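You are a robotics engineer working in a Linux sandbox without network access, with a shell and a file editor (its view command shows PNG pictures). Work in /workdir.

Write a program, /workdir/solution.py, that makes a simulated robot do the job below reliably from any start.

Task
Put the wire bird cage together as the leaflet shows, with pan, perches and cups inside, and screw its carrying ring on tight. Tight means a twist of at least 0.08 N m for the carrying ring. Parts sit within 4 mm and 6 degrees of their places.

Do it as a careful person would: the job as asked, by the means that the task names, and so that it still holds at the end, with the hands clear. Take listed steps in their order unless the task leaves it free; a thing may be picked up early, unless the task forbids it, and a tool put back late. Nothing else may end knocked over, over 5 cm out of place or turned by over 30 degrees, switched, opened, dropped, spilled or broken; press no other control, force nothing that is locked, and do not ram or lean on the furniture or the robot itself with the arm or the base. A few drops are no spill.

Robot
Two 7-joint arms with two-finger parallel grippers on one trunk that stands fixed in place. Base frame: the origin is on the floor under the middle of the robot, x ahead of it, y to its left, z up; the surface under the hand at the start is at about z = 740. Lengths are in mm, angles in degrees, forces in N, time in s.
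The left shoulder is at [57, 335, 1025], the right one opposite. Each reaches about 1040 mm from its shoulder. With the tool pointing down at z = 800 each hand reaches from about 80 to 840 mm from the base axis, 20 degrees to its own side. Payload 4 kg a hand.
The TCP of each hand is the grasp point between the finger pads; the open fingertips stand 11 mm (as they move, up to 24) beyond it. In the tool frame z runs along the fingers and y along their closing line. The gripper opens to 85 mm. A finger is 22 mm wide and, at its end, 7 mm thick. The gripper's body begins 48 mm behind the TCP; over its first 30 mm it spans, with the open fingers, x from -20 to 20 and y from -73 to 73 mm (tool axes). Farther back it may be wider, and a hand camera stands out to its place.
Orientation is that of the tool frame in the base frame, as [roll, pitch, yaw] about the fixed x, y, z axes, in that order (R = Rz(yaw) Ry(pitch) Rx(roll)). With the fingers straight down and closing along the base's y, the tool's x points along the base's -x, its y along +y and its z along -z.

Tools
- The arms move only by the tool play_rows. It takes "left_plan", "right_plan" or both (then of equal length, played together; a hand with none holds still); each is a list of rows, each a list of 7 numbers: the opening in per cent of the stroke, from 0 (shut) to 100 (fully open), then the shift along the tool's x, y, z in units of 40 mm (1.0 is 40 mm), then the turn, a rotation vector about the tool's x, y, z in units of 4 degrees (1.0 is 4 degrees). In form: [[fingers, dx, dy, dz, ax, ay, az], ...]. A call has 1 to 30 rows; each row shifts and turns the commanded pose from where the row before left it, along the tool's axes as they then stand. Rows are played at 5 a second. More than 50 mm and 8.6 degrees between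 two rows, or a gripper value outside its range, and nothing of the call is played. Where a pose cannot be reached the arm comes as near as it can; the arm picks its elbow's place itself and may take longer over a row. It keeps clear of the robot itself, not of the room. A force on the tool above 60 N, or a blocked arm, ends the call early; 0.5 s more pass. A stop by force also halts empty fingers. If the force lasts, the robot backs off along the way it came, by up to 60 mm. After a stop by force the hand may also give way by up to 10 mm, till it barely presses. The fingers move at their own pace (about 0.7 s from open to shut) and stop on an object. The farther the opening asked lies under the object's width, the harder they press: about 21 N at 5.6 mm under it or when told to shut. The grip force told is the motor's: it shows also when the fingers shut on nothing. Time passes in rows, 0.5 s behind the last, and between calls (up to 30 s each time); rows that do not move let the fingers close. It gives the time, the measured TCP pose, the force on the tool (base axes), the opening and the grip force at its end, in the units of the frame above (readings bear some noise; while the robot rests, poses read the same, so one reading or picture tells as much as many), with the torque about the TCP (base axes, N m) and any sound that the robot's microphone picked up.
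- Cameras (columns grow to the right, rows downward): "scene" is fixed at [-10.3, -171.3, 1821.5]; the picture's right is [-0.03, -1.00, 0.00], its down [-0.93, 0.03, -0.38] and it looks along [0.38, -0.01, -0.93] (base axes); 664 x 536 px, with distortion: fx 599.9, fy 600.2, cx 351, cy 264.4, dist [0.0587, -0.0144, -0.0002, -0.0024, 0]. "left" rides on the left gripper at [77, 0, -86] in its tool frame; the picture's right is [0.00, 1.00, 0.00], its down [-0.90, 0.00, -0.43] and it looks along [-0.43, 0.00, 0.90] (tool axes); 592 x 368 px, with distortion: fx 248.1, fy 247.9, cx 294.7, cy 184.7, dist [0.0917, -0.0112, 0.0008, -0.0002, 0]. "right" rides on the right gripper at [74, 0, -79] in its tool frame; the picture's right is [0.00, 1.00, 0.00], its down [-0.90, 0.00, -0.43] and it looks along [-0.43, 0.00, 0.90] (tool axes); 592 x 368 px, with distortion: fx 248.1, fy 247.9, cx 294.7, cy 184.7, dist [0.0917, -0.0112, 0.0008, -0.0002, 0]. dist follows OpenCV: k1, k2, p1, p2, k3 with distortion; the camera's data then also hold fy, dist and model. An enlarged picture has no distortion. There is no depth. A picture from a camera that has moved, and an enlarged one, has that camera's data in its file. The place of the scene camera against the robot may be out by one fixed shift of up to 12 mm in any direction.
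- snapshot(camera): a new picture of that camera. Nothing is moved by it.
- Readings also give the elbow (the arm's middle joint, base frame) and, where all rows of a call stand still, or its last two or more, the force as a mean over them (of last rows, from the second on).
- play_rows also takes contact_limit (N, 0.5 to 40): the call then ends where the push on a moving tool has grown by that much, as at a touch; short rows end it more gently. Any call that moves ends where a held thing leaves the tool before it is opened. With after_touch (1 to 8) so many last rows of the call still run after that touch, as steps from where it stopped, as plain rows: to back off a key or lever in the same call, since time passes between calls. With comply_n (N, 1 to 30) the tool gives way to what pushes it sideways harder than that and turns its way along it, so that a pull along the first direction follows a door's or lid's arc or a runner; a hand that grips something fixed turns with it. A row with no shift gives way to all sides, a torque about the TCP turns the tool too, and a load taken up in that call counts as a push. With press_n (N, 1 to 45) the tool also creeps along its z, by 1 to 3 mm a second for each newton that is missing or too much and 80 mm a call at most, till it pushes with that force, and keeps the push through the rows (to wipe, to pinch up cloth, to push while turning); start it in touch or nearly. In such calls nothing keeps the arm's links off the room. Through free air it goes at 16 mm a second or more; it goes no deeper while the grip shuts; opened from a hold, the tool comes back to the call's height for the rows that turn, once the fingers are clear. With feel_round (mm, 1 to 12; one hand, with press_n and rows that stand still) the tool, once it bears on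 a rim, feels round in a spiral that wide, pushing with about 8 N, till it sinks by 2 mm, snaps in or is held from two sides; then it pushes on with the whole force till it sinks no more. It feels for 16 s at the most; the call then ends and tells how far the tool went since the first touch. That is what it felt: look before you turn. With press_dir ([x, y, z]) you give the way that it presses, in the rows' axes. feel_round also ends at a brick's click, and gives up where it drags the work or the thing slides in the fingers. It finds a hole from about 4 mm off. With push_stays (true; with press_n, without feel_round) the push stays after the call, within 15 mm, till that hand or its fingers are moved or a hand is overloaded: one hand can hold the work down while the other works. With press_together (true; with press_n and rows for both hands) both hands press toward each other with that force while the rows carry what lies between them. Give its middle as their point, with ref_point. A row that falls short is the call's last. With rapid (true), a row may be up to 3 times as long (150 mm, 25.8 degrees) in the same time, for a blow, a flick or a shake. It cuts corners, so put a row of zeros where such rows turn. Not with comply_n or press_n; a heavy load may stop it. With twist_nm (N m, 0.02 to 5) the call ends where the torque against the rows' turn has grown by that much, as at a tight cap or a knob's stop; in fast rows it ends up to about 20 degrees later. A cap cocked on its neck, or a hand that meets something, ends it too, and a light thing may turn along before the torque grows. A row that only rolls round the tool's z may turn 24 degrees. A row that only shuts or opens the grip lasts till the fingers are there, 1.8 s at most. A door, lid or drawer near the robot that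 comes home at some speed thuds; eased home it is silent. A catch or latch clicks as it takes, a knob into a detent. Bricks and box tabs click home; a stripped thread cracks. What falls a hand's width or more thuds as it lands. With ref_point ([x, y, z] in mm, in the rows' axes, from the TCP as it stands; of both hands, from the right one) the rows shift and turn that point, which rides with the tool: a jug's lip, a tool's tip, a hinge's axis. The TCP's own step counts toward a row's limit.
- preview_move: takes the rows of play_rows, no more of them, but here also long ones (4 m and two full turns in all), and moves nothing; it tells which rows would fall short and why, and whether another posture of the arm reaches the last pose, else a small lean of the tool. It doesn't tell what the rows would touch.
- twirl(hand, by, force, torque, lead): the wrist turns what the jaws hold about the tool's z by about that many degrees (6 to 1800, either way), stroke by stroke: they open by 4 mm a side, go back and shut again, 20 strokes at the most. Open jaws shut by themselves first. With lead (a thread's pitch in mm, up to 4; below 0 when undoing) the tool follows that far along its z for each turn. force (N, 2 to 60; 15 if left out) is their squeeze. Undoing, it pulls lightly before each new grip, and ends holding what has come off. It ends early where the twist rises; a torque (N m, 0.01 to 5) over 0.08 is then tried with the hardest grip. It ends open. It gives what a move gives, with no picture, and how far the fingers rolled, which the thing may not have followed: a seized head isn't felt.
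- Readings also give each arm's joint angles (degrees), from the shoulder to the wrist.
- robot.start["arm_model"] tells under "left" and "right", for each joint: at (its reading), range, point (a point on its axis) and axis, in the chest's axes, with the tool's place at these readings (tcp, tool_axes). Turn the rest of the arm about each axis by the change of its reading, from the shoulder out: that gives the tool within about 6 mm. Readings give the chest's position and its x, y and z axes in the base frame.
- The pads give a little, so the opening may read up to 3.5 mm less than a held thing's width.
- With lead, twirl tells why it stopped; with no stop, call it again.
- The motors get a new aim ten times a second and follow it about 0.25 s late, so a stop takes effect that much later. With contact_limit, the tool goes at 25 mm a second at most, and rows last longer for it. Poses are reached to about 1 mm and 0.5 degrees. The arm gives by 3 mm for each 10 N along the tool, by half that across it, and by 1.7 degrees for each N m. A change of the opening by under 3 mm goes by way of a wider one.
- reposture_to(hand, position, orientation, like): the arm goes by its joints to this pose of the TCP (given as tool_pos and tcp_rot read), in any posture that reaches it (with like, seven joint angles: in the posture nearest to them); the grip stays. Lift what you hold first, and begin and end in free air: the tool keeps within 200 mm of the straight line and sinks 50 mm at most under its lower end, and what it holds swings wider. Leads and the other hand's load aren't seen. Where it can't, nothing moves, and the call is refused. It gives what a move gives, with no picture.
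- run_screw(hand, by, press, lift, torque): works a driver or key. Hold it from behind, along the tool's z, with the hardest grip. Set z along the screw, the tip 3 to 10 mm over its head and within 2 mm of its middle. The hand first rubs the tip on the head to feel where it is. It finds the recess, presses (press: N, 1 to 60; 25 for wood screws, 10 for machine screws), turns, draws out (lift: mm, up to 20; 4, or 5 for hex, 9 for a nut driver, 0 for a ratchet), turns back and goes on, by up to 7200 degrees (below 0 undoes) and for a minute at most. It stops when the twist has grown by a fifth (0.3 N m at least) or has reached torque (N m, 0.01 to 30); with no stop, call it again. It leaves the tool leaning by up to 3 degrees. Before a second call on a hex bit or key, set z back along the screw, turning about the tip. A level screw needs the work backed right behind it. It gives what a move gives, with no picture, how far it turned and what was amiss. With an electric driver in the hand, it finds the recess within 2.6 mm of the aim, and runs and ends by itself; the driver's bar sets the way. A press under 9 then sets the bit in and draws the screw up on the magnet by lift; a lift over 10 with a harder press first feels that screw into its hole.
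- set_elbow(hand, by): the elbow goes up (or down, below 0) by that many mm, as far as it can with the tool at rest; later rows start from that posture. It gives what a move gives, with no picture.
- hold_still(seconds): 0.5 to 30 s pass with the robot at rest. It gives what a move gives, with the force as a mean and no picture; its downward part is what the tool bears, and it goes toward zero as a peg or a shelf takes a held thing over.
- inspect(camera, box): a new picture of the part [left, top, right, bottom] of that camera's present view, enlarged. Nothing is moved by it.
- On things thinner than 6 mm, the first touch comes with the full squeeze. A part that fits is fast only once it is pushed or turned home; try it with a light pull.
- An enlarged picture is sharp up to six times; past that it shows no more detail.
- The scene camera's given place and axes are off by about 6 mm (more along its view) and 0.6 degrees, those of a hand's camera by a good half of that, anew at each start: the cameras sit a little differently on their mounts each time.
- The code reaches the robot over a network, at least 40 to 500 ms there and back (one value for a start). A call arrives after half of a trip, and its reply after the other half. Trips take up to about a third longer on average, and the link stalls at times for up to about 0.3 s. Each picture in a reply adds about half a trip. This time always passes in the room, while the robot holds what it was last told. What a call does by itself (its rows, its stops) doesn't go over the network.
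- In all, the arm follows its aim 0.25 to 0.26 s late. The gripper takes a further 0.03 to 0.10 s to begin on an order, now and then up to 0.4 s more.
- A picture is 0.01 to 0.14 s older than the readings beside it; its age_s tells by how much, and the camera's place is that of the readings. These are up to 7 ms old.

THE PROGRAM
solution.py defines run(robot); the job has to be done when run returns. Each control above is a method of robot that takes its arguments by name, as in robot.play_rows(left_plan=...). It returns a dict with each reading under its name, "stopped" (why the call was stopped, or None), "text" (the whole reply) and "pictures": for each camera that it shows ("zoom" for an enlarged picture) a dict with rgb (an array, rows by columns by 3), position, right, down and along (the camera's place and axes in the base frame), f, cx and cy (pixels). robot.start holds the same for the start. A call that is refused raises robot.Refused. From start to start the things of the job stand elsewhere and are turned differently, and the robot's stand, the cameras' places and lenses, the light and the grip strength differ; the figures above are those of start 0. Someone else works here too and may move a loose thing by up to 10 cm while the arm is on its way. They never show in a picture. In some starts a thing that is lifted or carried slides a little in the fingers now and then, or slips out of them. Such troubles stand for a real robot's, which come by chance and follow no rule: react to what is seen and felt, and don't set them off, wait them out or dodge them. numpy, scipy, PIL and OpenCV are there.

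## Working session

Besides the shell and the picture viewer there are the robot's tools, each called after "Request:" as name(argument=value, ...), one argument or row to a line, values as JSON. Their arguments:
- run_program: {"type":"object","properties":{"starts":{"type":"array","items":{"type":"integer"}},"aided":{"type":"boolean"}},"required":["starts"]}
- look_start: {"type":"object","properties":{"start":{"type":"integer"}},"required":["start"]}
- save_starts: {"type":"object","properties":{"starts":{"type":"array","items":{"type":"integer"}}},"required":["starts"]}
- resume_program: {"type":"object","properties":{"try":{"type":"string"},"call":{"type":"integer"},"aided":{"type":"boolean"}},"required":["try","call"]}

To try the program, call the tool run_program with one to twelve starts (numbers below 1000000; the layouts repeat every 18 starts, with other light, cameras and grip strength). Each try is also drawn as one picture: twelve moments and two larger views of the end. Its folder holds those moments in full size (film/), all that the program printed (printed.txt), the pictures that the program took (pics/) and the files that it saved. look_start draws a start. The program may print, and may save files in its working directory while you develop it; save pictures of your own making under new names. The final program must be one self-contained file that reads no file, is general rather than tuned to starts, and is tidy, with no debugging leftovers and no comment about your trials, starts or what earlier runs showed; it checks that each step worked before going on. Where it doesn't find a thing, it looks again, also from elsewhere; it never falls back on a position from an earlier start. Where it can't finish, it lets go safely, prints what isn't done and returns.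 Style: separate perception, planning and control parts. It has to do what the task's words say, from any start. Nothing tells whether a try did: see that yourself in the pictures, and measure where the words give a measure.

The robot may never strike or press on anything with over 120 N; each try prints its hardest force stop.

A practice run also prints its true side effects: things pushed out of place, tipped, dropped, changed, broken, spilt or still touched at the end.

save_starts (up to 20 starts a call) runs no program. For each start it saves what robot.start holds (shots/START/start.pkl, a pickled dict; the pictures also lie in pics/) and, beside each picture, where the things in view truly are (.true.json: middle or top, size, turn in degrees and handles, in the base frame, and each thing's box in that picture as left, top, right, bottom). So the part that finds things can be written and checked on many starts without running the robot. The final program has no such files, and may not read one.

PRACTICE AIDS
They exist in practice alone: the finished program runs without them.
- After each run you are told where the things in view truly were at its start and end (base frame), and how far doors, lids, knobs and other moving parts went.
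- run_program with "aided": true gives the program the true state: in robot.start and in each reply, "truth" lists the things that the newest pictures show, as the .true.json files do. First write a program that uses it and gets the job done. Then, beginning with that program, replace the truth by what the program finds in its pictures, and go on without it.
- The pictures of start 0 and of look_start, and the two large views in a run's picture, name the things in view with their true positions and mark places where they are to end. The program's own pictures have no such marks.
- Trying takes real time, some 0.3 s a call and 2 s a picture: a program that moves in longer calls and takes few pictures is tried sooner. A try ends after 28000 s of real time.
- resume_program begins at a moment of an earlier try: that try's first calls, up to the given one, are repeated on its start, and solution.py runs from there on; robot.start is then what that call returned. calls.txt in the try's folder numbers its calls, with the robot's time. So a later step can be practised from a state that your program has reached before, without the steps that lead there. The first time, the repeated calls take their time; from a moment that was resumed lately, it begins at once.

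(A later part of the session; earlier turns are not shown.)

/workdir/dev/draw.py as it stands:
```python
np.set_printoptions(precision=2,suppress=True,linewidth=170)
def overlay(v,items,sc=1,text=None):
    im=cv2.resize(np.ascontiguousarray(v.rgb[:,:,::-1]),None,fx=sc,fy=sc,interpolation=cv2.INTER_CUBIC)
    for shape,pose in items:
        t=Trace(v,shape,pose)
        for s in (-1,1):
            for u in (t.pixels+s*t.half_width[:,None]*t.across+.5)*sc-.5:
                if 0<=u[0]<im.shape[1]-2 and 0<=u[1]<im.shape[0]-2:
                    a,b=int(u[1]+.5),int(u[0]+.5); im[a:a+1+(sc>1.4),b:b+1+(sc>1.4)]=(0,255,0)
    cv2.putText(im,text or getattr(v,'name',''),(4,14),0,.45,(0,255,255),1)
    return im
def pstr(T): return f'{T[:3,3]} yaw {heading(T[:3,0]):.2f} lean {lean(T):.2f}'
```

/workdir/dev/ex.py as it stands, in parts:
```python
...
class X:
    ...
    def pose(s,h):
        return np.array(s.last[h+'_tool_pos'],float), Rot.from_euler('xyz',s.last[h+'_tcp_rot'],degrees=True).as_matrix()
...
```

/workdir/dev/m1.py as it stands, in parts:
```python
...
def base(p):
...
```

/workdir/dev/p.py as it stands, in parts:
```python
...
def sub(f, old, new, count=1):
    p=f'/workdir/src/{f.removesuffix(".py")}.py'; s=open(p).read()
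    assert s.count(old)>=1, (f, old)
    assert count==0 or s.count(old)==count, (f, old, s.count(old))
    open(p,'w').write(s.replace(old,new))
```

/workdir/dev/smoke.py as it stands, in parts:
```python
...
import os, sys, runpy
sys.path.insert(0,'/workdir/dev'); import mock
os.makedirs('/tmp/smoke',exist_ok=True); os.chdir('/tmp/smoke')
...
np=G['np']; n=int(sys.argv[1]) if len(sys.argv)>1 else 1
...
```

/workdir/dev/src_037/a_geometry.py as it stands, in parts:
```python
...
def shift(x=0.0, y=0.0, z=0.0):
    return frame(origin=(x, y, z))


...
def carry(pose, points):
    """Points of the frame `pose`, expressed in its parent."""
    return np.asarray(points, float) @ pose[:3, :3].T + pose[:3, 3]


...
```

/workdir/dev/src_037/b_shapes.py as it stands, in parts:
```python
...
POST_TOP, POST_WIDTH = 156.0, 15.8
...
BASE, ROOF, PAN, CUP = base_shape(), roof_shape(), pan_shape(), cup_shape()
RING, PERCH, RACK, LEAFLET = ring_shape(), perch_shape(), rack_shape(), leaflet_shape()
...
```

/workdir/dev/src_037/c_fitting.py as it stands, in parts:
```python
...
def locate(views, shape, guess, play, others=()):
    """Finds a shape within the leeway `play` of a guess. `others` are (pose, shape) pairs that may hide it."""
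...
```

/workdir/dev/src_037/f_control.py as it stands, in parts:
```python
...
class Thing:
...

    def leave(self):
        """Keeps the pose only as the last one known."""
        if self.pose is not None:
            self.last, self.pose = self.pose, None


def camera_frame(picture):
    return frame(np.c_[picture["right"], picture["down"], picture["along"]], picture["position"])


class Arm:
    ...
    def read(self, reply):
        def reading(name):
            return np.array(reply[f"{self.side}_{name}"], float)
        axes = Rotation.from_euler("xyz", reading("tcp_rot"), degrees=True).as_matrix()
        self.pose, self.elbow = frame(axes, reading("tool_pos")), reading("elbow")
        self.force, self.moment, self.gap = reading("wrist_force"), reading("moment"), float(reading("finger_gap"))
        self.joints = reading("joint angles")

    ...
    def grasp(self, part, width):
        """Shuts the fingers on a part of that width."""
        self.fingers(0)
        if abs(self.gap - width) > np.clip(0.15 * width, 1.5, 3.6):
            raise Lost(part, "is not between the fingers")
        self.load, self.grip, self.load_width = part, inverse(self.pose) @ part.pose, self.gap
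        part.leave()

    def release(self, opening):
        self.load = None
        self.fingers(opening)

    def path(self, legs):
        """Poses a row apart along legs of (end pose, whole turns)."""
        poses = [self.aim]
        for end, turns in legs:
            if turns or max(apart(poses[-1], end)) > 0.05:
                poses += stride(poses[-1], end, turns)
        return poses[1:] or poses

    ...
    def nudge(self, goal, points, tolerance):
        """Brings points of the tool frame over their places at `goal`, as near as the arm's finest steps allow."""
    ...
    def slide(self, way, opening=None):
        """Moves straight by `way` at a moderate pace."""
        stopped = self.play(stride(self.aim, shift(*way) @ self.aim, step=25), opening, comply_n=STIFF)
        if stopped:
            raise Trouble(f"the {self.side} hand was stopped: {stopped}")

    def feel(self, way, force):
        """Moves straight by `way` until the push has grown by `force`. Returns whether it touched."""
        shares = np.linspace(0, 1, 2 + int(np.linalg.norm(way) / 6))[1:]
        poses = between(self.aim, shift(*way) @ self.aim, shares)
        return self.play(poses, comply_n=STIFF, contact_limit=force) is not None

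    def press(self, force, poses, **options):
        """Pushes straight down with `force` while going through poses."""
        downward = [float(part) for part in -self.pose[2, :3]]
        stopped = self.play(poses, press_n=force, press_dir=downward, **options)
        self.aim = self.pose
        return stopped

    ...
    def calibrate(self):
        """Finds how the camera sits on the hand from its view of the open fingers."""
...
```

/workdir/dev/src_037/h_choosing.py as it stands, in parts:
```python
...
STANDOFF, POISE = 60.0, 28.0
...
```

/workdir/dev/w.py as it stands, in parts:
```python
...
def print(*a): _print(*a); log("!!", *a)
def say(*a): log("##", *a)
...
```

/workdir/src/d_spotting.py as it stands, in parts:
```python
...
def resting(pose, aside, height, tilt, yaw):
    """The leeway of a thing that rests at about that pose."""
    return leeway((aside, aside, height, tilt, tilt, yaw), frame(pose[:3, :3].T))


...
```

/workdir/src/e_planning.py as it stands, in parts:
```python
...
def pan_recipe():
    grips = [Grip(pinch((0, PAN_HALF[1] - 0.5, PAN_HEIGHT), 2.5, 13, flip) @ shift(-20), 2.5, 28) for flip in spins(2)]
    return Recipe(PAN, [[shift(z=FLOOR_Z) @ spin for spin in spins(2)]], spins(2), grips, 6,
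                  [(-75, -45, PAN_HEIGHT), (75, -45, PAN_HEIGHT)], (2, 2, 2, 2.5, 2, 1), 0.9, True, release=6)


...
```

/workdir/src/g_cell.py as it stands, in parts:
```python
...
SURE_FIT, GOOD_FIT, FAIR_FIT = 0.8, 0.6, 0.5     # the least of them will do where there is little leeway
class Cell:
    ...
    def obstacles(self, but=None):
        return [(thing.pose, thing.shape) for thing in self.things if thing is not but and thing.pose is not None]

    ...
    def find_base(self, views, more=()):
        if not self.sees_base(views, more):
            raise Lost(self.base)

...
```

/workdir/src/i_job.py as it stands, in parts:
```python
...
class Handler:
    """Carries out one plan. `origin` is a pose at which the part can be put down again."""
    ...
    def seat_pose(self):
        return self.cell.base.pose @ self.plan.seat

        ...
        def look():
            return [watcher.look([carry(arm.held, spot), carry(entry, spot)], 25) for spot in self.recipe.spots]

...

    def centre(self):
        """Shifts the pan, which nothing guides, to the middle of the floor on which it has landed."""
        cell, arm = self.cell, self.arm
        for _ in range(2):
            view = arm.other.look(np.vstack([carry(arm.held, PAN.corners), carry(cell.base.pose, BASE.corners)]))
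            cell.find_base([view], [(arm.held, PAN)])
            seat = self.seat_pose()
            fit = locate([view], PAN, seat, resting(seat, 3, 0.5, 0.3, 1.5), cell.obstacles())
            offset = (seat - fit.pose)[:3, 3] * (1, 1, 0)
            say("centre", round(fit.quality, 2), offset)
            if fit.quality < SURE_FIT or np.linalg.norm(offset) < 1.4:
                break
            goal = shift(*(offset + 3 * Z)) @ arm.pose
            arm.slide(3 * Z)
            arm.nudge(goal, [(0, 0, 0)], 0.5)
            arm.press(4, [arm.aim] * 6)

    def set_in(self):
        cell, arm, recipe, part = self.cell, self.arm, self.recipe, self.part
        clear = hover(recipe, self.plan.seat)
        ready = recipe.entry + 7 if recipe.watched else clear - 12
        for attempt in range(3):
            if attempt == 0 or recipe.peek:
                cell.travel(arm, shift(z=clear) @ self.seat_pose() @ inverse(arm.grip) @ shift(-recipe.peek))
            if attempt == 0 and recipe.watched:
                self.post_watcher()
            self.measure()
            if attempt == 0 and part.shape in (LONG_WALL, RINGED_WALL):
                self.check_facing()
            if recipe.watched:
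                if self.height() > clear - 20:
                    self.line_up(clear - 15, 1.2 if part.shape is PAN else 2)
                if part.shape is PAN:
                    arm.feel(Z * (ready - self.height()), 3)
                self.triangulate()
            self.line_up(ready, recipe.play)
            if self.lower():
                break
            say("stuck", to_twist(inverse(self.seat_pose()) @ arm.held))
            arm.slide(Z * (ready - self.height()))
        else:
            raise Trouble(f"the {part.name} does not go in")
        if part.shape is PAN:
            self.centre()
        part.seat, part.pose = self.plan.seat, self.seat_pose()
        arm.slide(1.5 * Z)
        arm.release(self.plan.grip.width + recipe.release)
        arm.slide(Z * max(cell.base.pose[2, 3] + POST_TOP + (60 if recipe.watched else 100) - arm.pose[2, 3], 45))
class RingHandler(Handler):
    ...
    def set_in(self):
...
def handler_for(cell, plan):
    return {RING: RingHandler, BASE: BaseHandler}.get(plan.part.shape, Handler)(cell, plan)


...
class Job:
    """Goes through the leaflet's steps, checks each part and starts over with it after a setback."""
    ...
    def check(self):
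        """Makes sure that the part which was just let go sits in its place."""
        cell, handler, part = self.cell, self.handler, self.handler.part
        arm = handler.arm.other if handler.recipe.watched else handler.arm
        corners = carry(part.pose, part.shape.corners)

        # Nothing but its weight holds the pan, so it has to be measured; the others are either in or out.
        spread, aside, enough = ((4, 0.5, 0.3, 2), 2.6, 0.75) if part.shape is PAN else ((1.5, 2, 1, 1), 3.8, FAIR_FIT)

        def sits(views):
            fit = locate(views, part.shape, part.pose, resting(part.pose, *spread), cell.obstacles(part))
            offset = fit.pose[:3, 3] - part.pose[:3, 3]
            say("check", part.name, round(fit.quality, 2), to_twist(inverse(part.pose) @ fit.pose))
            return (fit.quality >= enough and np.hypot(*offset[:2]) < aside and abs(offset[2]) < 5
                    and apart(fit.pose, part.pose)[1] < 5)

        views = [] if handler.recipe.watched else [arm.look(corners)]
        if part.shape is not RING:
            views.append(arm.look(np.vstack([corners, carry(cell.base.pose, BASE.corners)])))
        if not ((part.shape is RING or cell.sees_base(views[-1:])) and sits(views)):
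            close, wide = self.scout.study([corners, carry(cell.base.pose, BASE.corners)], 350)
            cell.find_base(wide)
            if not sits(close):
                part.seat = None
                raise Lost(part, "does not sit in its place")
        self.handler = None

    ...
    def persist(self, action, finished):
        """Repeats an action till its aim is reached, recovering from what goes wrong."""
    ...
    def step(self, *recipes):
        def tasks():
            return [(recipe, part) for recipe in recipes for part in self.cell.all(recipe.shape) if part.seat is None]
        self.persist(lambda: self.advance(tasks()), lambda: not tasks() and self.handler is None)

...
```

Request:
run_program(
  starts=[163,148,162,164,165,166,167,168,169,170,171,161],
)

```text
start 163: the program ran to its end; ended at 195 s after 100 calls; force stops 0; side effects: none; picture: runs/041_start163/film.png
truly, at the start (base frame, mm): cage base middle [532.0, -153.0, 818.0], turned -174.0 degrees; tin pan middle [377.0, -385.0, 758.0], turned -90.0 degrees; cage roof middle [550.0, -395.0, 791.0], turned -90.0 degrees; long cage wall middle [604.0, 208.0, 819.0], turned -95.0 degrees; long cage wall middle [534.0, 214.0, 819.0], turned -95.0 degrees; ringed cage wall middle [457.0, 222.0, 817.0], turned -95.0 degrees; cage door wall middle [361.0, 231.0, 819.0], turned -95.0 degrees; wooden perch middle [381.0, 121.0, 764.0], turned -95.0 degrees; blue feed cup middle [341.0, -618.0, 756.0], turned -104.0 degrees; wooden perch middle [377.0, 78.0, 764.0], turned -95.0 degrees; blue feed cup middle [365.0, -529.0, 765.0], turned -165.0 degrees; carrying ring middle [651.0, -609.0, 765.0], turned 166.0 degrees; parts board middle [467.0, 185.0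, 755.0], turned -95.0 degrees; leaflet middle [795.0, -148.0, 873.0], turned -89.0 degrees; parts board middle [475.0, -420.0, 744.0], turned -90.0 degrees
truly, at the end (base frame, mm): cage base middle [532.0, -153.0, 818.0], turned -174.0 degrees; tin pan middle [530.0, -152.0, 763.0], turned -173.0 degrees; cage roof middle [550.0, -395.0, 791.0], turned -90.0 degrees; long cage wall middle [604.0, 208.0, 819.0], turned -95.0 degrees; long cage wall middle [534.0, 214.0, 819.0], turned -95.0 degrees; ringed cage wall middle [457.0, 222.0, 817.0], turned -95.0 degrees; cage door wall middle [361.0, 231.0, 819.0], turned -95.0 degrees; wooden perch middle [381.0, 121.0, 764.0], turned -95.0 degrees; blue feed cup middle [341.0, -618.0, 756.0], turned -104.0 degrees; wooden perch middle [377.0, 78.0, 764.0], turned -95.0 degrees; blue feed cup middle [365.0, -529.0, 765.0], turned -165.0 degrees; carrying ring middle [651.0, -609.0, 765.0], turned 166.0 degrees; parts board middle [475.0, -420.0, 744.0], turned -90.0 degrees
own   True 0.99 109 [-0.2  1.5]
watch True 0.96 113 [-1.6  1.2]
own after   True 0.96 157 [-1.  3.]
watch after True 0.97 152 [-2.2  2.2]

start 148: the program ran to its end; ended at 249 s after 113 calls; force stops 0; side effects: none; picture: runs/041_start148/film.png
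truly, at the start (base frame, mm): cage base middle [543.0, -194.0, 818.0], turned -174.0 degrees; tin pan middle [330.0, -371.0, 758.0], turned 91.0 degrees; cage roof middle [632.0, -503.0, 791.0], turned 169.0 degrees; long cage wall middle [609.0, 117.0, 819.0], turned -99.0 degrees; long cage wall middle [540.0, 127.0, 819.0], turned -99.0 degrees; ringed cage wall middle [463.0, 139.0, 817.0], turned -99.0 degrees; cage door wall middle [368.0, 153.0, 819.0], turned -99.0 degrees; wooden perch middle [382.0, 43.0, 764.0], turned -99.0 degrees; blue feed cup middle [289.0, -600.0, 757.0], turned 91.0 degrees; wooden perch middle [376.0, 0.0, 764.0], turned -99.0 degrees; blue feed cup middle [602.0, -697.0, 756.0], turned -79.0 degrees; carrying ring middle [388.0, -723.0, 765.0], turned 158.0 degrees; parts board middle [472.0, 102.0, 755.0], turned -99.0 degrees; parts board middle [475.0, -470.0, 744.0], turned -90.0 degrees; leaflet middle [817.0, -132.0, 873.0], turned -91.0 degrees
truly, at the end (base frame, mm): cage base middle [543.0, -195.0, 818.0], turned -175.0 degrees; tin pan middle [543.0, -196.0, 763.0], turned -176.0 degrees; cage roof middle [632.0, -503.0, 791.0], turned 169.0 degrees; long cage wall middle [609.0, 117.0, 819.0], turned -99.0 degrees; long cage wall middle [540.0, 127.0, 819.0], turned -99.0 degrees; ringed cage wall middle [463.0, 139.0, 817.0], turned -99.0 degrees; cage door wall middle [368.0, 153.0, 819.0], turned -99.0 degrees; wooden perch middle [382.0, 43.0, 764.0], turned -99.0 degrees; blue feed cup middle [289.0, -600.0, 757.0], turned 91.0 degrees; wooden perch middle [376.0, 0.0, 764.0], turned -99.0 degrees; blue feed cup middle [602.0, -697.0, 756.0], turned -79.0 degrees; carrying ring middle [388.0, -723.0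, 765.0], turned 158.0 degrees; parts board middle [475.0, -470.0, 744.0], turned -90.0 degrees
own   True 0.97 105 [-0.4 -0.6]
watch True 0.95 146 [0.1 0.1]
own after   True 0.97 157 [-0.8 -0.4]
watch after True 0.99 204 [-0.   0.5]

start 162: the program ran to its end; ended at 166 s after 94 calls; force stops 0; side effects: none; picture: runs/041_start162/film.png
truly, at the start (base frame, mm): cage base middle [468.0, -182.0, 818.0], turned -94.0 degrees; tin pan middle [327.0, -435.0, 758.0], turned -90.0 degrees; cage roof middle [534.0, -520.0, 791.0], turned -175.0 degrees; long cage wall middle [568.0, 143.0, 819.0], turned -98.0 degrees; long cage wall middle [499.0, 152.0, 819.0], turned -98.0 degrees; ringed cage wall middle [422.0, 163.0, 817.0], turned -98.0 degrees; cage door wall middle [327.0, 175.0, 819.0], turned -98.0 degrees; wooden perch middle [342.0, 65.0, 764.0], turned -98.0 degrees; blue feed cup middle [301.0, -643.0, 756.0], turned -180.0 degrees; wooden perch middle [336.0, 23.0, 764.0], turned -98.0 degrees; blue feed cup middle [285.0, -187.0, 756.0], turned -51.0 degrees; carrying ring middle [538.0, -713.0, 765.0], turned 26.0 degrees; parts board middle [431.0, 126.0, 755.0], turned -98.0 degrees; leaflet middle [738.0, -155.0, 873.0], turned -87.0 degrees; parts board middle [425.0, -470.0, 744.0], turned -90.0 degrees
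truly, at the end (base frame, mm): cage base middle [468.0, -182.0, 818.0], turned -94.0 degrees; tin pan middle [468.0, -181.0, 763.0], turned -94.0 degrees; cage roof middle [534.0, -520.0, 791.0], turned -175.0 degrees; long cage wall middle [568.0, 143.0, 819.0], turned -98.0 degrees; long cage wall middle [499.0, 152.0, 819.0], turned -98.0 degrees; ringed cage wall middle [422.0, 163.0, 817.0], turned -98.0 degrees; cage door wall middle [327.0, 175.0, 819.0], turned -98.0 degrees; wooden perch middle [342.0, 65.0, 764.0], turned -98.0 degrees; blue feed cup middle [301.0, -643.0, 756.0], turned -180.0 degrees; wooden perch middle [336.0, 23.0, 764.0], turned -98.0 degrees; blue feed cup middle [285.0, -187.0, 756.0], turned -51.0 degrees; carrying ring middle [538.0, -713.0, 765.0], turned 26.0 degrees; parts board middle [425.0, -470.0, 744.0], turned -90.0 degrees
own   True 0.99 111 [-3.5  0.6]
watch True 0.91 87 [ 1.3 -1.3]
own after   True 0.98 161 [0.1 0.8]
watch after True 0.92 124 [ 0.7 -0.1]

start 164: the program ran to its end; ended at 203 s after 102 calls; force stops 0; side effects: none; picture: runs/041_start164/film.png
truly, at the start (base frame, mm): cage base middle [449.0, -84.0, 818.0], turned -91.0 degrees; tin pan middle [342.0, -364.0, 758.0], turned -85.0 degrees; cage roof middle [575.0, -454.0, 789.0], turned 76.0 degrees; long cage wall middle [577.0, 297.0, 819.0], turned -88.0 degrees; long cage wall middle [507.0, 294.0, 819.0], turned -88.0 degrees; ringed cage wall middle [290.0, 5.0, 761.0], turned 85.0 degrees; cage door wall middle [334.0, 288.0, 819.0], turned -88.0 degrees; wooden perch middle [368.0, 182.0, 764.0], turned -88.0 degrees; blue feed cup middle [292.0, -159.0, 756.0], turned 20.0 degrees; wooden perch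 middle [369.0, 139.0, 764.0], turned -88.0 degrees; blue feed cup middle [391.0, -616.0, 756.0], turned 124.0 degrees; carrying ring middle [306.0, -546.0, 774.0], turned 23.0 degrees; leaflet middle [764.0, -27.0, 873.0], turned -90.0 degrees; parts board middle [445.0, 257.0, 755.0], turned -88.0 degrees; parts board middle [443.0, -390.0, 744.0], turned -85.0 degrees
truly, at the end (base frame, mm): cage base middle [449.0, -84.0, 818.0], turned -91.0 degrees; tin pan middle [448.0, -81.0, 763.0], turned -92.0 degrees; cage roof middle [575.0, -454.0, 789.0], turned 76.0 degrees; long cage wall middle [577.0, 297.0, 819.0], turned -88.0 degrees; long cage wall middle [507.0, 294.0, 819.0], turned -88.0 degrees; ringed cage wall middle [290.0, 5.0, 761.0], turned 85.0 degrees; cage door wall middle [334.0, 288.0, 819.0], turned -88.0 degrees; wooden perch middle [368.0, 182.0, 764.0], turned -88.0 degrees; blue feed cup middle [292.0, -159.0, 756.0], turned 20.0 degrees; wooden perch middle [369.0, 139.0, 764.0], turned -88.0 degrees; blue feed cup middle [391.0, -616.0, 756.0], turned 124.0 degrees; carrying ring middle [306.0, -546.0, 774.0], turned 23.0 degrees; parts board middle [443.0, -390.0, 744.0], turned -85.0 degrees
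own   True 0.91 102 [-1.1 -0.3]
watch True 0.98 83 [-0.2  2.1]
own after   True 0.94 131 [-1.5  3.5]
watch after True 0.99 109 [-0.9  3.2]

start 165: the program ran to its end; ended at 176 s after 94 calls; force stops 0; side effects: none; picture: runs/041_start165/film.png
truly, at the start (base frame, mm): cage base middle [395.0, -168.0, 818.0], turned -164.0 degrees; tin pan middle [351.0, -469.0, 758.0], turned -93.0 degrees; cage roof middle [568.0, -618.0, 789.0], turned 61.0 degrees; long cage wall middle [563.0, 176.0, 819.0], turned -89.0 degrees; long cage wall middle [493.0, 175.0, 819.0], turned -89.0 degrees; ringed cage wall middle [415.0, 174.0, 817.0], turned -89.0 degrees; cage door wall middle [319.0, 173.0, 819.0], turned -89.0 degrees; wooden perch middle [351.0, 66.0, 764.0], turned -89.0 degrees; blue feed cup middle [299.0, -640.0, 765.0], turned 13.0 degrees; wooden perch middle [352.0, 23.0, 764.0], turned -89.0 degrees; blue feed cup middle [380.0, -673.0, 756.0], turned 34.0 degrees; carrying ring middle [226.0, -453.0, 765.0], turned -89.0 degrees; parts board middle [430.0, 139.0, 755.0], turned -89.0 degrees; leaflet middle [754.0, -180.0, 873.0], turned -95.0 degrees; parts board middle [447.0, -509.0, 744.0], turned -93.0 degrees
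truly, at the end (base frame, mm): cage base middle [395.0, -168.0, 818.0], turned -164.0 degrees; tin pan middle [395.0, -169.0, 763.0], turned 15.0 degrees; cage roof middle [568.0, -618.0, 789.0], turned 61.0 degrees; long cage wall middle [563.0, 176.0, 819.0], turned -89.0 degrees; long cage wall middle [493.0, 175.0, 819.0], turned -89.0 degrees; ringed cage wall middle [415.0, 174.0, 817.0], turned -89.0 degrees; cage door wall middle [319.0, 173.0, 819.0], turned -89.0 degrees; wooden perch middle [351.0, 66.0, 764.0], turned -89.0 degrees; blue feed cup middle [299.0, -640.0, 765.0], turned 13.0 degrees; wooden perch middle [352.0, 23.0, 764.0], turned -89.0 degrees; blue feed cup middle [380.0, -673.0, 756.0], turned 34.0 degrees; carrying ring middle [226.0, -453.0, 765.0], turned -89.0 degrees; parts board middle [447.0, -509.0, 744.0], turned -93.0 degrees
own   True 0.83 107 [-0.4 -2.8]
watch True 0.98 97 [-1.8 -1.8]
own after   True 1.0 152 [-1.2 -1. ]
watch after True 0.94 113 [-1.9 -1.2]

start 166: the program ran to its end; ended at 191 s after 99 calls; force stops 0; side effects: none; picture: runs/041_start166/film.png
truly, at the start (base frame, mm): cage base middle [543.0, -194.0, 818.0], turned -175.0 degrees; tin pan middle [330.0, -371.0, 758.0], turned 91.0 degrees; cage roof middle [632.0, -503.0, 791.0], turned 169.0 degrees; long cage wall middle [609.0, 117.0, 819.0], turned -99.0 degrees; long cage wall middle [540.0, 127.0, 819.0], turned -99.0 degrees; ringed cage wall middle [463.0, 139.0, 817.0], turned -99.0 degrees; cage door wall middle [368.0, 153.0, 819.0], turned -99.0 degrees; wooden perch middle [382.0, 43.0, 764.0], turned -99.0 degrees; blue feed cup middle [289.0, -601.0, 757.0], turned 91.0 degrees; wooden perch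 middle [376.0, 0.0, 764.0], turned -99.0 degrees; blue feed cup middle [601.0, -697.0, 756.0], turned -79.0 degrees; carrying ring middle [388.0, -723.0, 765.0], turned 158.0 degrees; parts board middle [472.0, 102.0, 755.0], turned -99.0 degrees
truly, at the end (base frame, mm): cage base middle [543.0, -194.0, 818.0], turned -175.0 degrees; tin pan middle [543.0, -193.0, 763.0], turned 5.0 degrees; cage roof middle [632.0, -503.0, 791.0], turned 169.0 degrees; long cage wall middle [609.0, 117.0, 819.0], turned -99.0 degrees; long cage wall middle [540.0, 127.0, 819.0], turned -99.0 degrees; ringed cage wall middle [463.0, 139.0, 817.0], turned -99.0 degrees; cage door wall middle [368.0, 153.0, 819.0], turned -99.0 degrees; wooden perch middle [382.0, 43.0, 764.0], turned -99.0 degrees; blue feed cup middle [289.0, -601.0, 757.0], turned 91.0 degrees; wooden perch middle [376.0, 0.0, 764.0], turned -99.0 degrees; blue feed cup middle [601.0, -697.0, 756.0], turned -79.0 degrees; carrying ring middle [388.0, -723.0, 765.0], turned 158.0 degrees; parts board middle [475.0, -470.0, 744.0], turned -90.0 degrees
own   True 0.99 103 [1.3 1.8]
watch True 0.92 130 [ 1.1 -0.2]
own after   True 0.95 154 [0.2 1.1]
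watch after True 0.97 137 [0.2 0.4]

start 167: the program ran to its end; ended at 201 s after 107 calls; force stops 0; side effects: none; picture: runs/041_start167/film.png
truly, at the start (base frame, mm): cage base middle [579.0, -26.0, 818.0], turned 179.0 degrees; tin pan middle [419.0, -378.0, 758.0], turned -86.0 degrees; cage roof middle [593.0, -376.0, 791.0], turned -86.0 degrees; long cage wall middle [652.0, 283.0, 819.0], turned -87.0 degrees; long cage wall middle [582.0, 280.0, 819.0], turned -87.0 degrees; ringed cage wall middle [504.0, 276.0, 817.0], turned -87.0 degrees; cage door wall middle [408.0, 271.0, 819.0], turned -87.0 degrees; wooden perch middle [444.0, 166.0, 764.0], turned -87.0 degrees; blue feed cup middle [518.0, -616.0, 756.0], turned -161.0 degrees; wooden perch middle [446.0, 123.0, 764.0], turned -87.0 degrees; blue feed cup middle [699.0, -592.0, 756.0], turned 70.0 degrees; carrying ring middle [546.0, -547.0, 774.0], turned -105.0 degrees; parts board middle [520.0, 242.0, 755.0], turned -87.0 degrees; leaflet middle [823.0, -43.0, 873.0], turned -87.0 degrees; parts board middle [519.0, -406.0, 744.0], turned -86.0 degrees
truly, at the end (base frame, mm): cage base middle [579.0, -26.0, 818.0], turned 179.0 degrees; tin pan middle [579.0, -26.0, 763.0], turned -1.0 degrees; cage roof middle [593.0, -376.0, 791.0], turned -86.0 degrees; long cage wall middle [652.0, 283.0, 819.0], turned -87.0 degrees; long cage wall middle [582.0, 280.0, 819.0], turned -87.0 degrees; ringed cage wall middle [504.0, 276.0, 817.0], turned -87.0 degrees; cage door wall middle [408.0, 271.0, 819.0], turned -87.0 degrees; wooden perch middle [444.0, 166.0, 764.0], turned -87.0 degrees; blue feed cup middle [518.0, -616.0, 756.0], turned -161.0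 degrees; wooden perch middle [446.0, 123.0, 764.0], turned -87.0 degrees; carrying ring middle [546.0, -547.0, 774.0], turned -105.0 degrees; parts board middle [519.0, -406.0, 744.0], turned -86.0 degrees
own   True 0.91 119 [-2.7  2.4]
watch True 0.99 174 [1.3 1. ]
own after   True 0.96 156 [ 0.9 -0.1]
watch after True 0.99 181 [1.2 0.8]

start 168: the program ran to its end; ended at 170 s after 96 calls; force stops 0; side effects: none; picture: runs/041_start168/film.png
truly, at the start (base frame, mm): cage base middle [349.0, -173.0, 818.0], turned -105.0 degrees; tin pan middle [327.0, -435.0, 758.0], turned -90.0 degrees; cage roof middle [500.0, -445.0, 791.0], turned -90.0 degrees; long cage wall middle [553.0, 155.0, 819.0], turned -91.0 degrees; long cage wall middle [483.0, 156.0, 819.0], turned -91.0 degrees; ringed cage wall middle [405.0, 158.0, 817.0], turned -91.0 degrees; cage door wall middle [309.0, 160.0, 819.0], turned -91.0 degrees; wooden perch middle [336.0, 53.0, 764.0], turned -91.0 degrees; blue feed cup middle [528.0, -719.0, 756.0], turned 165.0 degrees; wooden perch middle [335.0, 10.0, 764.0], turned -91.0 degrees; blue feed cup middle [339.0, -567.0, 765.0], turned -153.0 degrees; carrying ring middle [374.0, -673.0, 765.0], turned 14.0 degrees; parts board middle [418.0, 123.0, 755.0], turned -91.0 degrees; leaflet middle [774.0, -126.0, 873.0], turned -78.0 degrees; parts board middle [425.0, -470.0, 744.0], turned -90.0 degrees
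truly, at the end (base frame, mm): cage base middle [349.0, -173.0, 818.0], turned -105.0 degrees; tin pan middle [349.0, -173.0, 763.0], turned -105.0 degrees; cage roof middle [500.0, -445.0, 791.0], turned -90.0 degrees; long cage wall middle [553.0, 155.0, 819.0], turned -91.0 degrees; long cage wall middle [483.0, 156.0, 819.0], turned -91.0 degrees; ringed cage wall middle [405.0, 158.0, 817.0], turned -91.0 degrees; cage door wall middle [309.0, 160.0, 819.0], turned -91.0 degrees; wooden perch middle [336.0, 53.0, 764.0], turned -91.0 degrees; blue feed cup middle [528.0, -719.0, 756.0], turned 165.0 degrees; wooden perch middle [335.0, 10.0, 764.0], turned -91.0 degrees; blue feed cup middle [339.0, -567.0, 765.0], turned -153.0 degrees; carrying ring middle [374.0, -673.0, 765.0], turned 14.0 degrees; parts board middle [425.0, -470.0, 744.0], turned -90.0 degrees
own   True 0.95 110 [-3.7  2.3]
watch True 0.92 79 [ 0.8 -0.6]
own after   True 0.87 148 [ 0.  -0.1]
watch after True 0.97 116 [ 0.4 -0.4]

start 169: the program ran to its end; ended at 160 s after 94 calls; force stops 0; side effects: none; picture: runs/041_start169/film.png
truly, at the start (base frame, mm): cage base middle [380.0, -169.0, 818.0], turned -163.0 degrees; tin pan middle [351.0, -429.0, 758.0], turned -90.0 degrees; cage roof middle [524.0, -440.0, 791.0], turned -90.0 degrees; long cage wall middle [576.0, 152.0, 819.0], turned -95.0 degrees; long cage wall middle [506.0, 158.0, 819.0], turned -95.0 degrees; ringed cage wall middle [428.0, 165.0, 817.0], turned -95.0 degrees; cage door wall middle [333.0, 173.0, 819.0], turned -95.0 degrees; wooden perch middle [353.0, 64.0, 764.0], turned -95.0 degrees; blue feed cup middle [380.0, -574.0, 765.0], turned -91.0 degrees; wooden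 perch middle [350.0, 21.0, 764.0], turned -95.0 degrees; blue feed cup middle [442.0, -687.0, 756.0], turned 127.0 degrees; carrying ring middle [436.0, -647.0, 756.0], turned 28.0 degrees; parts board middle [439.0, 129.0, 755.0], turned -95.0 degrees; leaflet middle [769.0, -205.0, 873.0], turned -89.0 degrees
truly, at the end (base frame, mm): cage base middle [380.0, -169.0, 818.0], turned -163.0 degrees; tin pan middle [380.0, -170.0, 763.0], turned 17.0 degrees; cage roof middle [524.0, -440.0, 791.0], turned -90.0 degrees; long cage wall middle [576.0, 152.0, 819.0], turned -95.0 degrees; long cage wall middle [506.0, 158.0, 819.0], turned -95.0 degrees; ringed cage wall middle [428.0, 165.0, 817.0], turned -95.0 degrees; cage door wall middle [333.0, 173.0, 819.0], turned -95.0 degrees; wooden perch middle [353.0, 64.0, 764.0], turned -95.0 degrees; blue feed cup middle [380.0, -574.0, 765.0], turned -91.0 degrees; wooden perch middle [350.0, 21.0, 764.0], turned -95.0 degrees; blue feed cup middle [442.0, -687.0, 756.0], turned 127.0 degrees; carrying ring middle [436.0, -647.0, 756.0], turned 28.0 degrees; parts board middle [449.0, -464.0, 744.0], turned -90.0 degrees
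own   True 0.95 117 [-1.  -2.4]
watch True 0.8 173 [ 0.8 -2.1]
own after   True 0.96 154 [ 0.4 -1.4]
watch after True 0.86 205 [ 0.7 -1.6]

start 170: the program ran to its end; ended at 209 s after 103 calls; force stops 0; side effects: none; picture: runs/041_start170/film.png
truly, at the start (base frame, mm): cage base middle [463.0, -165.0, 818.0], turned 169.0 degrees; tin pan middle [346.0, -440.0, 758.0], turned -93.0 degrees; cage roof middle [518.0, -460.0, 791.0], turned -93.0 degrees; long cage wall middle [550.0, 177.0, 819.0], turned -82.0 degrees; long cage wall middle [481.0, 168.0, 819.0], turned -82.0 degrees; ringed cage wall middle [404.0, 158.0, 817.0], turned -82.0 degrees; cage door wall middle [309.0, 145.0, 819.0], turned -82.0 degrees; wooden perch middle [353.0, 43.0, 764.0], turned -82.0 degrees; blue feed cup middle [245.0, -566.0, 756.0], turned -23.0 degrees; wooden perch middle [358.0, 1.0, 764.0], turned -82.0 degrees; blue feed cup middle [387.0, -648.0, 756.0], turned 55.0 degrees; carrying ring middle [436.0, -706.0, 765.0], turned 39.0 degrees; parts board middle [423.0, 125.0, 755.0], turned -82.0 degrees; leaflet middle [770.0, -184.0, 873.0], turned -94.0 degrees
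truly, at the end (base frame, mm): cage base middle [466.0, -167.0, 818.0], turned 168.0 degrees; tin pan middle [465.0, -168.0, 763.0], turned -11.0 degrees; cage roof middle [518.0, -460.0, 791.0], turned -93.0 degrees; long cage wall middle [550.0, 177.0, 819.0], turned -82.0 degrees; long cage wall middle [481.0, 168.0, 819.0], turned -82.0 degrees; ringed cage wall middle [404.0, 158.0, 817.0], turned -82.0 degrees; cage door wall middle [309.0, 145.0, 819.0], turned -82.0 degrees; wooden perch middle [353.0, 43.0, 764.0], turned -82.0 degrees; blue feed cup middle [245.0, -566.0, 756.0], turned -23.0 degrees; wooden perch middle [358.0, 1.0, 764.0], turned -82.0 degrees; blue feed cup middle [387.0, -648.0, 756.0], turned 55.0 degrees; carrying ring middle [436.0, -706.0, 765.0], turned 39.0 degrees; parts board middle [442.0, -481.0, 744.0], turned -93.0 degrees
own   True 0.94 111 [-0.3 -0.8]
watch True 1.0 129 [-2.7 -0.2]
own after   True 0.96 158 [-0.2 -0.1]
watch after True 0.96 174 [-3.4  0.5]

start 171: the program ran to its end; ended at 200 s after 95 calls; force stops 0; side effects: none; picture: runs/041_start171/film.png
truly, at the start (base frame, mm): cage base middle [540.0, -184.0, 818.0], turned 83.0 degrees; tin pan middle [379.0, -445.0, 758.0], turned -91.0 degrees; cage roof middle [552.0, -459.0, 791.0], turned -91.0 degrees; long cage wall middle [623.0, 141.0, 819.0], turned -95.0 degrees; long cage wall middle [553.0, 147.0, 819.0], turned -95.0 degrees; ringed cage wall middle [475.0, 153.0, 817.0], turned -95.0 degrees; cage door wall middle [380.0, 161.0, 819.0], turned -95.0 degrees; wooden perch middle [401.0, 51.0, 764.0], turned -95.0 degrees; blue feed cup middle [282.0, -580.0, 757.0], turned -123.0 degrees; wooden perch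 middle [398.0, 9.0, 764.0], turned -95.0 degrees; blue feed cup middle [349.0, -680.0, 756.0], turned 152.0 degrees; carrying ring middle [536.0, -623.0, 774.0], turned -177.0 degrees; parts board middle [487.0, 117.0, 755.0], turned -95.0 degrees; parts board middle [476.0, -482.0, 744.0], turned -91.0 degrees; leaflet middle [825.0, -177.0, 873.0], turned -90.0 degrees
truly, at the end (base frame, mm): cage base middle [540.0, -184.0, 818.0], turned 83.0 degrees; tin pan middle [539.0, -185.0, 763.0], turned -97.0 degrees; cage roof middle [552.0, -459.0, 791.0], turned -91.0 degrees; long cage wall middle [623.0, 141.0, 819.0], turned -95.0 degrees; long cage wall middle [553.0, 147.0, 819.0], turned -95.0 degrees; ringed cage wall middle [475.0, 153.0, 817.0], turned -95.0 degrees; cage door wall middle [380.0, 161.0, 819.0], turned -95.0 degrees; wooden perch middle [401.0, 51.0, 764.0], turned -95.0 degrees; blue feed cup middle [282.0, -580.0, 757.0], turned -123.0 degrees; wooden perch middle [398.0, 9.0, 764.0], turned -95.0 degrees; blue feed cup middle [349.0, -680.0, 756.0], turned 152.0 degrees; carrying ring middle [536.0, -623.0, 774.0], turned -177.0 degrees; parts board middle [476.0, -482.0, 744.0], turned -91.0 degrees
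own   True 0.99 108 [-4.2  1.3]
watch True 0.83 174 [ 1.  -1.9]
own after   True 0.98 157 [-0.8 -0.8]
watch after True 0.88 182 [ 0.9 -1.8]

start 161: the program ran to its end; ended at 174 s after 95 calls; force stops 0; side effects: none; picture: runs/041_start161/film.png
truly, at the start (base frame, mm): cage base middle [568.0, -165.0, 818.0], turned -88.0 degrees; tin pan middle [427.0, -435.0, 758.0], turned -90.0 degrees; cage roof middle [600.0, -445.0, 791.0], turned -90.0 degrees; long cage wall middle [650.0, 162.0, 819.0], turned -88.0 degrees; long cage wall middle [580.0, 160.0, 819.0], turned -88.0 degrees; ringed cage wall middle [502.0, 158.0, 817.0], turned -88.0 degrees; cage door wall middle [406.0, 155.0, 819.0], turned -88.0 degrees; wooden perch middle [440.0, 49.0, 764.0], turned -88.0 degrees; blue feed cup middle [623.0, -664.0, 756.0], turned -63.0 degrees; wooden perch middle [441.0, 6.0, 764.0], turned -88.0 degrees; blue feed cup middle [404.0, -249.0, 756.0], turned 29.0 degrees; carrying ring middle [432.0, -649.0, 765.0], turned -37.0 degrees; parts board middle [518.0, 123.0, 755.0], turned -88.0 degrees; parts board middle [525.0, -470.0, 744.0], turned -90.0 degrees
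truly, at the end (base frame, mm): cage base middle [568.0, -165.0, 818.0], turned -88.0 degrees; tin pan middle [567.0, -163.0, 763.0], turned -87.0 degrees; cage roof middle [600.0, -445.0, 791.0], turned -90.0 degrees; long cage wall middle [650.0, 162.0, 819.0], turned -88.0 degrees; long cage wall middle [580.0, 160.0, 819.0], turned -88.0 degrees; ringed cage wall middle [502.0, 158.0, 817.0], turned -88.0 degrees; cage door wall middle [406.0, 155.0, 819.0], turned -88.0 degrees; wooden perch middle [440.0, 49.0, 764.0], turned -88.0 degrees; blue feed cup middle [623.0, -664.0, 756.0], turned -63.0 degrees; wooden perch middle [441.0, 6.0, 764.0], turned -88.0 degrees; blue feed cup middle [404.0, -249.0, 756.0], turned 29.0 degrees; carrying ring middle [432.0, -649.0, 765.0], turned -37.0 degrees; parts board middle [525.0, -470.0, 744.0], turned -90.0 degrees
own   True 0.93 109 [-0.3  0. ]
watch True 0.96 93 [-1.1  2.4]
own after   True 0.99 155 [-1.2  0.8]
watch after True 0.99 113 [-1.   2.5]
```

```bash
cd /workdir; python3 - << 'PYEOF'
import sys,re
sys.path.insert(0,'/workdir/dev')
from p import sub
s=open('src/i_job.py').read()
a=s.index('    def centre(self):'); b=s.index('    def set_in(self):',a)
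open('src/i_job.py','w').write(s[:a]+'''    def leave(self):
        """Lets go of the part in its seat and takes the hand up out of the cage."""
        arm, part, recipe = self.arm, self.part, self.recipe
        part.seat, part.pose = self.plan.seat, self.seat_pose()
        arm.slide(1.5 * Z)
        arm.release(self.plan.grip.width + recipe.release)
        height = self.cell.base.pose[2, 3] + POST_TOP + (60 if recipe.watched else 100)
        arm.slide(Z * max(height - arm.pose[2, 3], 45))

'''+s[b:])
sub('i_job.py','''        if part.shape is PAN:
            self.centre()
        part.seat, part.pose = self.plan.seat, self.seat_pose()
        arm.slide(1.5 * Z)
        arm.release(self.plan.grip.width + recipe.release)
        arm.slide(Z * max(cell.base.pose[2, 3] + POST_TOP + (60 if recipe.watched else 100) - arm.pose[2, 3], 45))

''','''        self.leave()


class PanHandler(Handler):
    """Nothing guides the pan. Once it stands it is looked at from above and, if need be, shifted to the middle."""

    def leave(self):
        for _ in range(2):
            held_at = self.arm.pose
            super().leave()
            offset = self.off_middle()
            if np.linalg.norm(offset) < 1.8:
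                return
            self.shift_back(held_at, offset)
        super().leave()

    def off_middle(self):
        """How far the pan stands beside its place. A pan that does not show well there is left to the check."""
        cell = self.cell
        view = self.arm.look(carry(cell.base.pose, BASE.corners))
        cell.find_base([view])
        seat = self.seat_pose()
        fit = locate([view], PAN, seat, resting(seat, 3, 0.5, 0.3, 1.5), cell.obstacles(self.part))
        say("centre", round(fit.quality, 2), (fit.pose - seat)[:3, 3])
        return (fit.pose - seat)[:3, 3] * (1, 1, 0) * (fit.quality >= SURE_FIT)

    def shift_back(self, held_at, offset):
        """Takes the pan again with the hand where it let go, and sets it down less that offset."""
        arm, pan, grip = self.arm, self.part, self.plan.grip
        pan.seat, pan.pose = None, shift(*offset) @ pan.pose
        arm.slide((held_at - arm.pose)[:3, 3] + POISE * Z, grip.opening)
        arm.nudge(shift(z=POISE) @ held_at, [(0, 0, 15)], 0.8)
        arm.feel((held_at - arm.pose)[:3, 3], 4)
        arm.grasp(pan, grip.width)
        arm.slide(3 * Z)
        arm.nudge(shift(*(3 * Z - offset)) @ held_at, [(0, 0, 0)], 0.5)
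        arm.press(4, [arm.aim] * 6)

''')
sub('i_job.py','''{RING: RingHandler, BASE: BaseHandler}''','''{PAN: PanHandler, RING: RingHandler, BASE: BaseHandler}''')
sub('i_job.py','''        arm = handler.arm.other if handler.recipe.watched else handler.arm
''','''        arm = handler.arm.other if handler.recipe.watched and part.shape is not PAN else handler.arm
''')
sub('i_job.py','''((4, 0.5, 0.3, 2), 2.6, 0.75)''','''((4, 0.5, 0.3, 2), 2.8, 0.75)''')
PYEOF
cat > dev/x_pan2.py << 'PYEOF'
_line_up = Handler.line_up
def _line_up_off(self, height, tolerance):
    _line_up(self, height, tolerance)
    if self.part.shape is PAN and height < 20:
        way = self.cell.base.pose[:3, 1] * (2.5 if int(self.cell.base.first[0, 3]) % 2 else -2.5)
        self.arm.nudge(shift(*way) @ self.arm.pose, [(0, 0, 0)], 0.5)
Handler.line_up = _line_up_off
Handler.astray = lambda self: False
_off = PanHandler.off_middle
def _off_said(self):
    r = _off(self); print("off", r.round(1)); return r
PanHandler.off_middle = _off_said
def _assemble(self):
    for arm in self.cell.arms:
        arm.calibrate()
    self.persist(self.scout.survey, lambda: self.scout.surveyed)
    self.step(pan_recipe())
Job.assemble = _assemble
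PYEOF
dev/build.sh dev/w.py dev/x_pan2.py; python3 dev/smoke.py 1 | tail -6
```

```text
2419 solution.py
off [0. 0. 0.]
smoke ended 94 calls 129 s
```

```bash
cd /workdir; ls; ls dev; wc -l src/*; cat dev/x_pan2.py; cat dev/build.sh; cat dev/w.py
```

```text
dev
old
pics
runs
shots
solution.py
src
start0
view
all3.sh
ba.py
build.sh
cal16.pkl
draw.py
e1.py
e2.py
e3.py
e4.py
ex.py
flip2.py
flipstat.py
hooks.py
js.sh
landstat.py
landstat2.py
layouts.py
lg.sh
lg2.sh
lib.py
m1.py
m10.py
m11.py
m12.py
m13.py
m14.py
m15.py
m16.py
m17.py
m18.py
m19.py
m2.py
m20.py
m21.py
m22.py
m23.py
m3.py
m4.py
m5.py
m6.py
m7.py
m8.py
m9.py
meas.py
mock.py
mont.py
p.py
panstat.py
par.pkl
pitchstat.py
q1.py
q2.py
q3.py
resume.sh
slidestat.py
smoke.py
src_026
src_028
src_031
src_032
src_034
src_036
src_037
sw.py
t1.py
t10.py
t11.py
t12.py
t2.py
t3.py
t3n.py
t4.py
t5.py
t6.py
t7.py
t8.py
t9.py
truths.py
v1.py
v2.py
v3.py
v4.py
v5.py
w.py
walls16.pkl
x1.py
x2.py
x3.py
x4.py
x5.py
x6.py
x7.py
x_flip.py
x_haul.py
x_nofit.py
x_pan.py
x_pan2.py
x_ring.py
x_ringed.py
x_wall.py
xcommon.py
    89 src/a_geometry.py
   297 src/b_shapes.py
   214 src/c_fitting.py
   194 src/d_spotting.py
   293 src/e_planning.py
   244 src/f_control.py
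   288 src/g_cell.py
   180 src/h_choosing.py
   504 src/i_job.py
  2303 total
_line_up = Handler.line_up
def _line_up_off(self, height, tolerance):
    _line_up(self, height, tolerance)
    if self.part.shape is PAN and height < 20:
        way = self.cell.base.pose[:3, 1] * (2.5 if int(self.cell.base.first[0, 3]) % 2 else -2.5)
        self.arm.nudge(shift(*way) @ self.arm.pose, [(0, 0, 0)], 0.5)
Handler.line_up = _line_up_off
Handler.astray = lambda self: False
_off = PanHandler.off_middle
def _off_said(self):
    r = _off(self); print("off", r.round(1)); return r
PanHandler.off_middle = _off_said
def _assemble(self):
    for arm in self.cell.arms:
        arm.calibrate()
    self.persist(self.scout.survey, lambda: self.scout.surveyed)
    self.step(pan_recipe())
Job.assemble = _assemble
#!/bin/bash
# no args: the final program; with args: + dev hooks + given files
cd /workdir
if [ $# -eq 0 ]; then cat src/[a-z]_*.py > solution.py
else cat src/[a-z]_*.py dev/draw.py dev/hooks.py "$@" > solution.py; fi
python3 -c "
import ast;ast.parse(open('solution.py').read())" && python3 -m pyflakes solution.py 2>/dev/null; wc -l solution.py
import traceback
_print, _run = print, run
def print(*a): _print(*a); log("!!", *a)
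def say(*a): log("##", *a)
def _wrap(cls, name, after=None):
    inner = getattr(cls, name)
    def outer(self, *a, **k):
        log(f">> {name}", *[x.name if isinstance(x, Thing) else "" for x in a], f"cpu {time.process_time():.0f}")
        r = inner(self, *a, **k)
        if after: after(self, r, *a)
        return r
    setattr(cls, name, outer)
def _plan(self, p, *a):
    g = p.recipe.grips.index(p.grip) if p.grip in p.recipe.grips else "H%d" % p.recipe.holds.index(p.grip)
    log(f"## plan {p.part.name} {p.arm.side} grip {g} cost {p.cost:.2f} from {pstr(p.part.pose)} to {pstr(p.seat if p.seat is not None else p.stage)}")
def _stock(self, r, *a):
    for t in self.cell.things: log("## thing", t.name, None if t.pose is None else pstr(t.pose))
def _checked(self, r, *a):
    log("## DONE call", _count["call"], "t", self.cell.arms[0].robot.last["time_s"], f"real {time.time() - _t0:.0f}")
_wrap(Planner, "choose", _plan); _wrap(Scout, "survey", _stock); _wrap(Job, "check", _checked)
_wrap(Arm, "calibrate", lambda self, r: log("## calibrated", r))
for c, n in ((Scout, "examine"), (Scout, "find"), (Scout, "search"), (Scout, "take_stock"), (Job, "recover"), (Job, "hand_over"), (Job, "stand_down"), (Handler, "pick"),
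             (Handler, "set_in"), (Handler, "put_down"), (Handler, "lower"), (RingHandler, "set_in"), (BaseHandler, "lift")): _wrap(c, n)
_t0 = time.time()
def run(robot):
    try: _run(Spy(robot))
    except Exception:
        log("!!", traceback.format_exc()); _print("CRASH", traceback.format_exc()[-300:])
```

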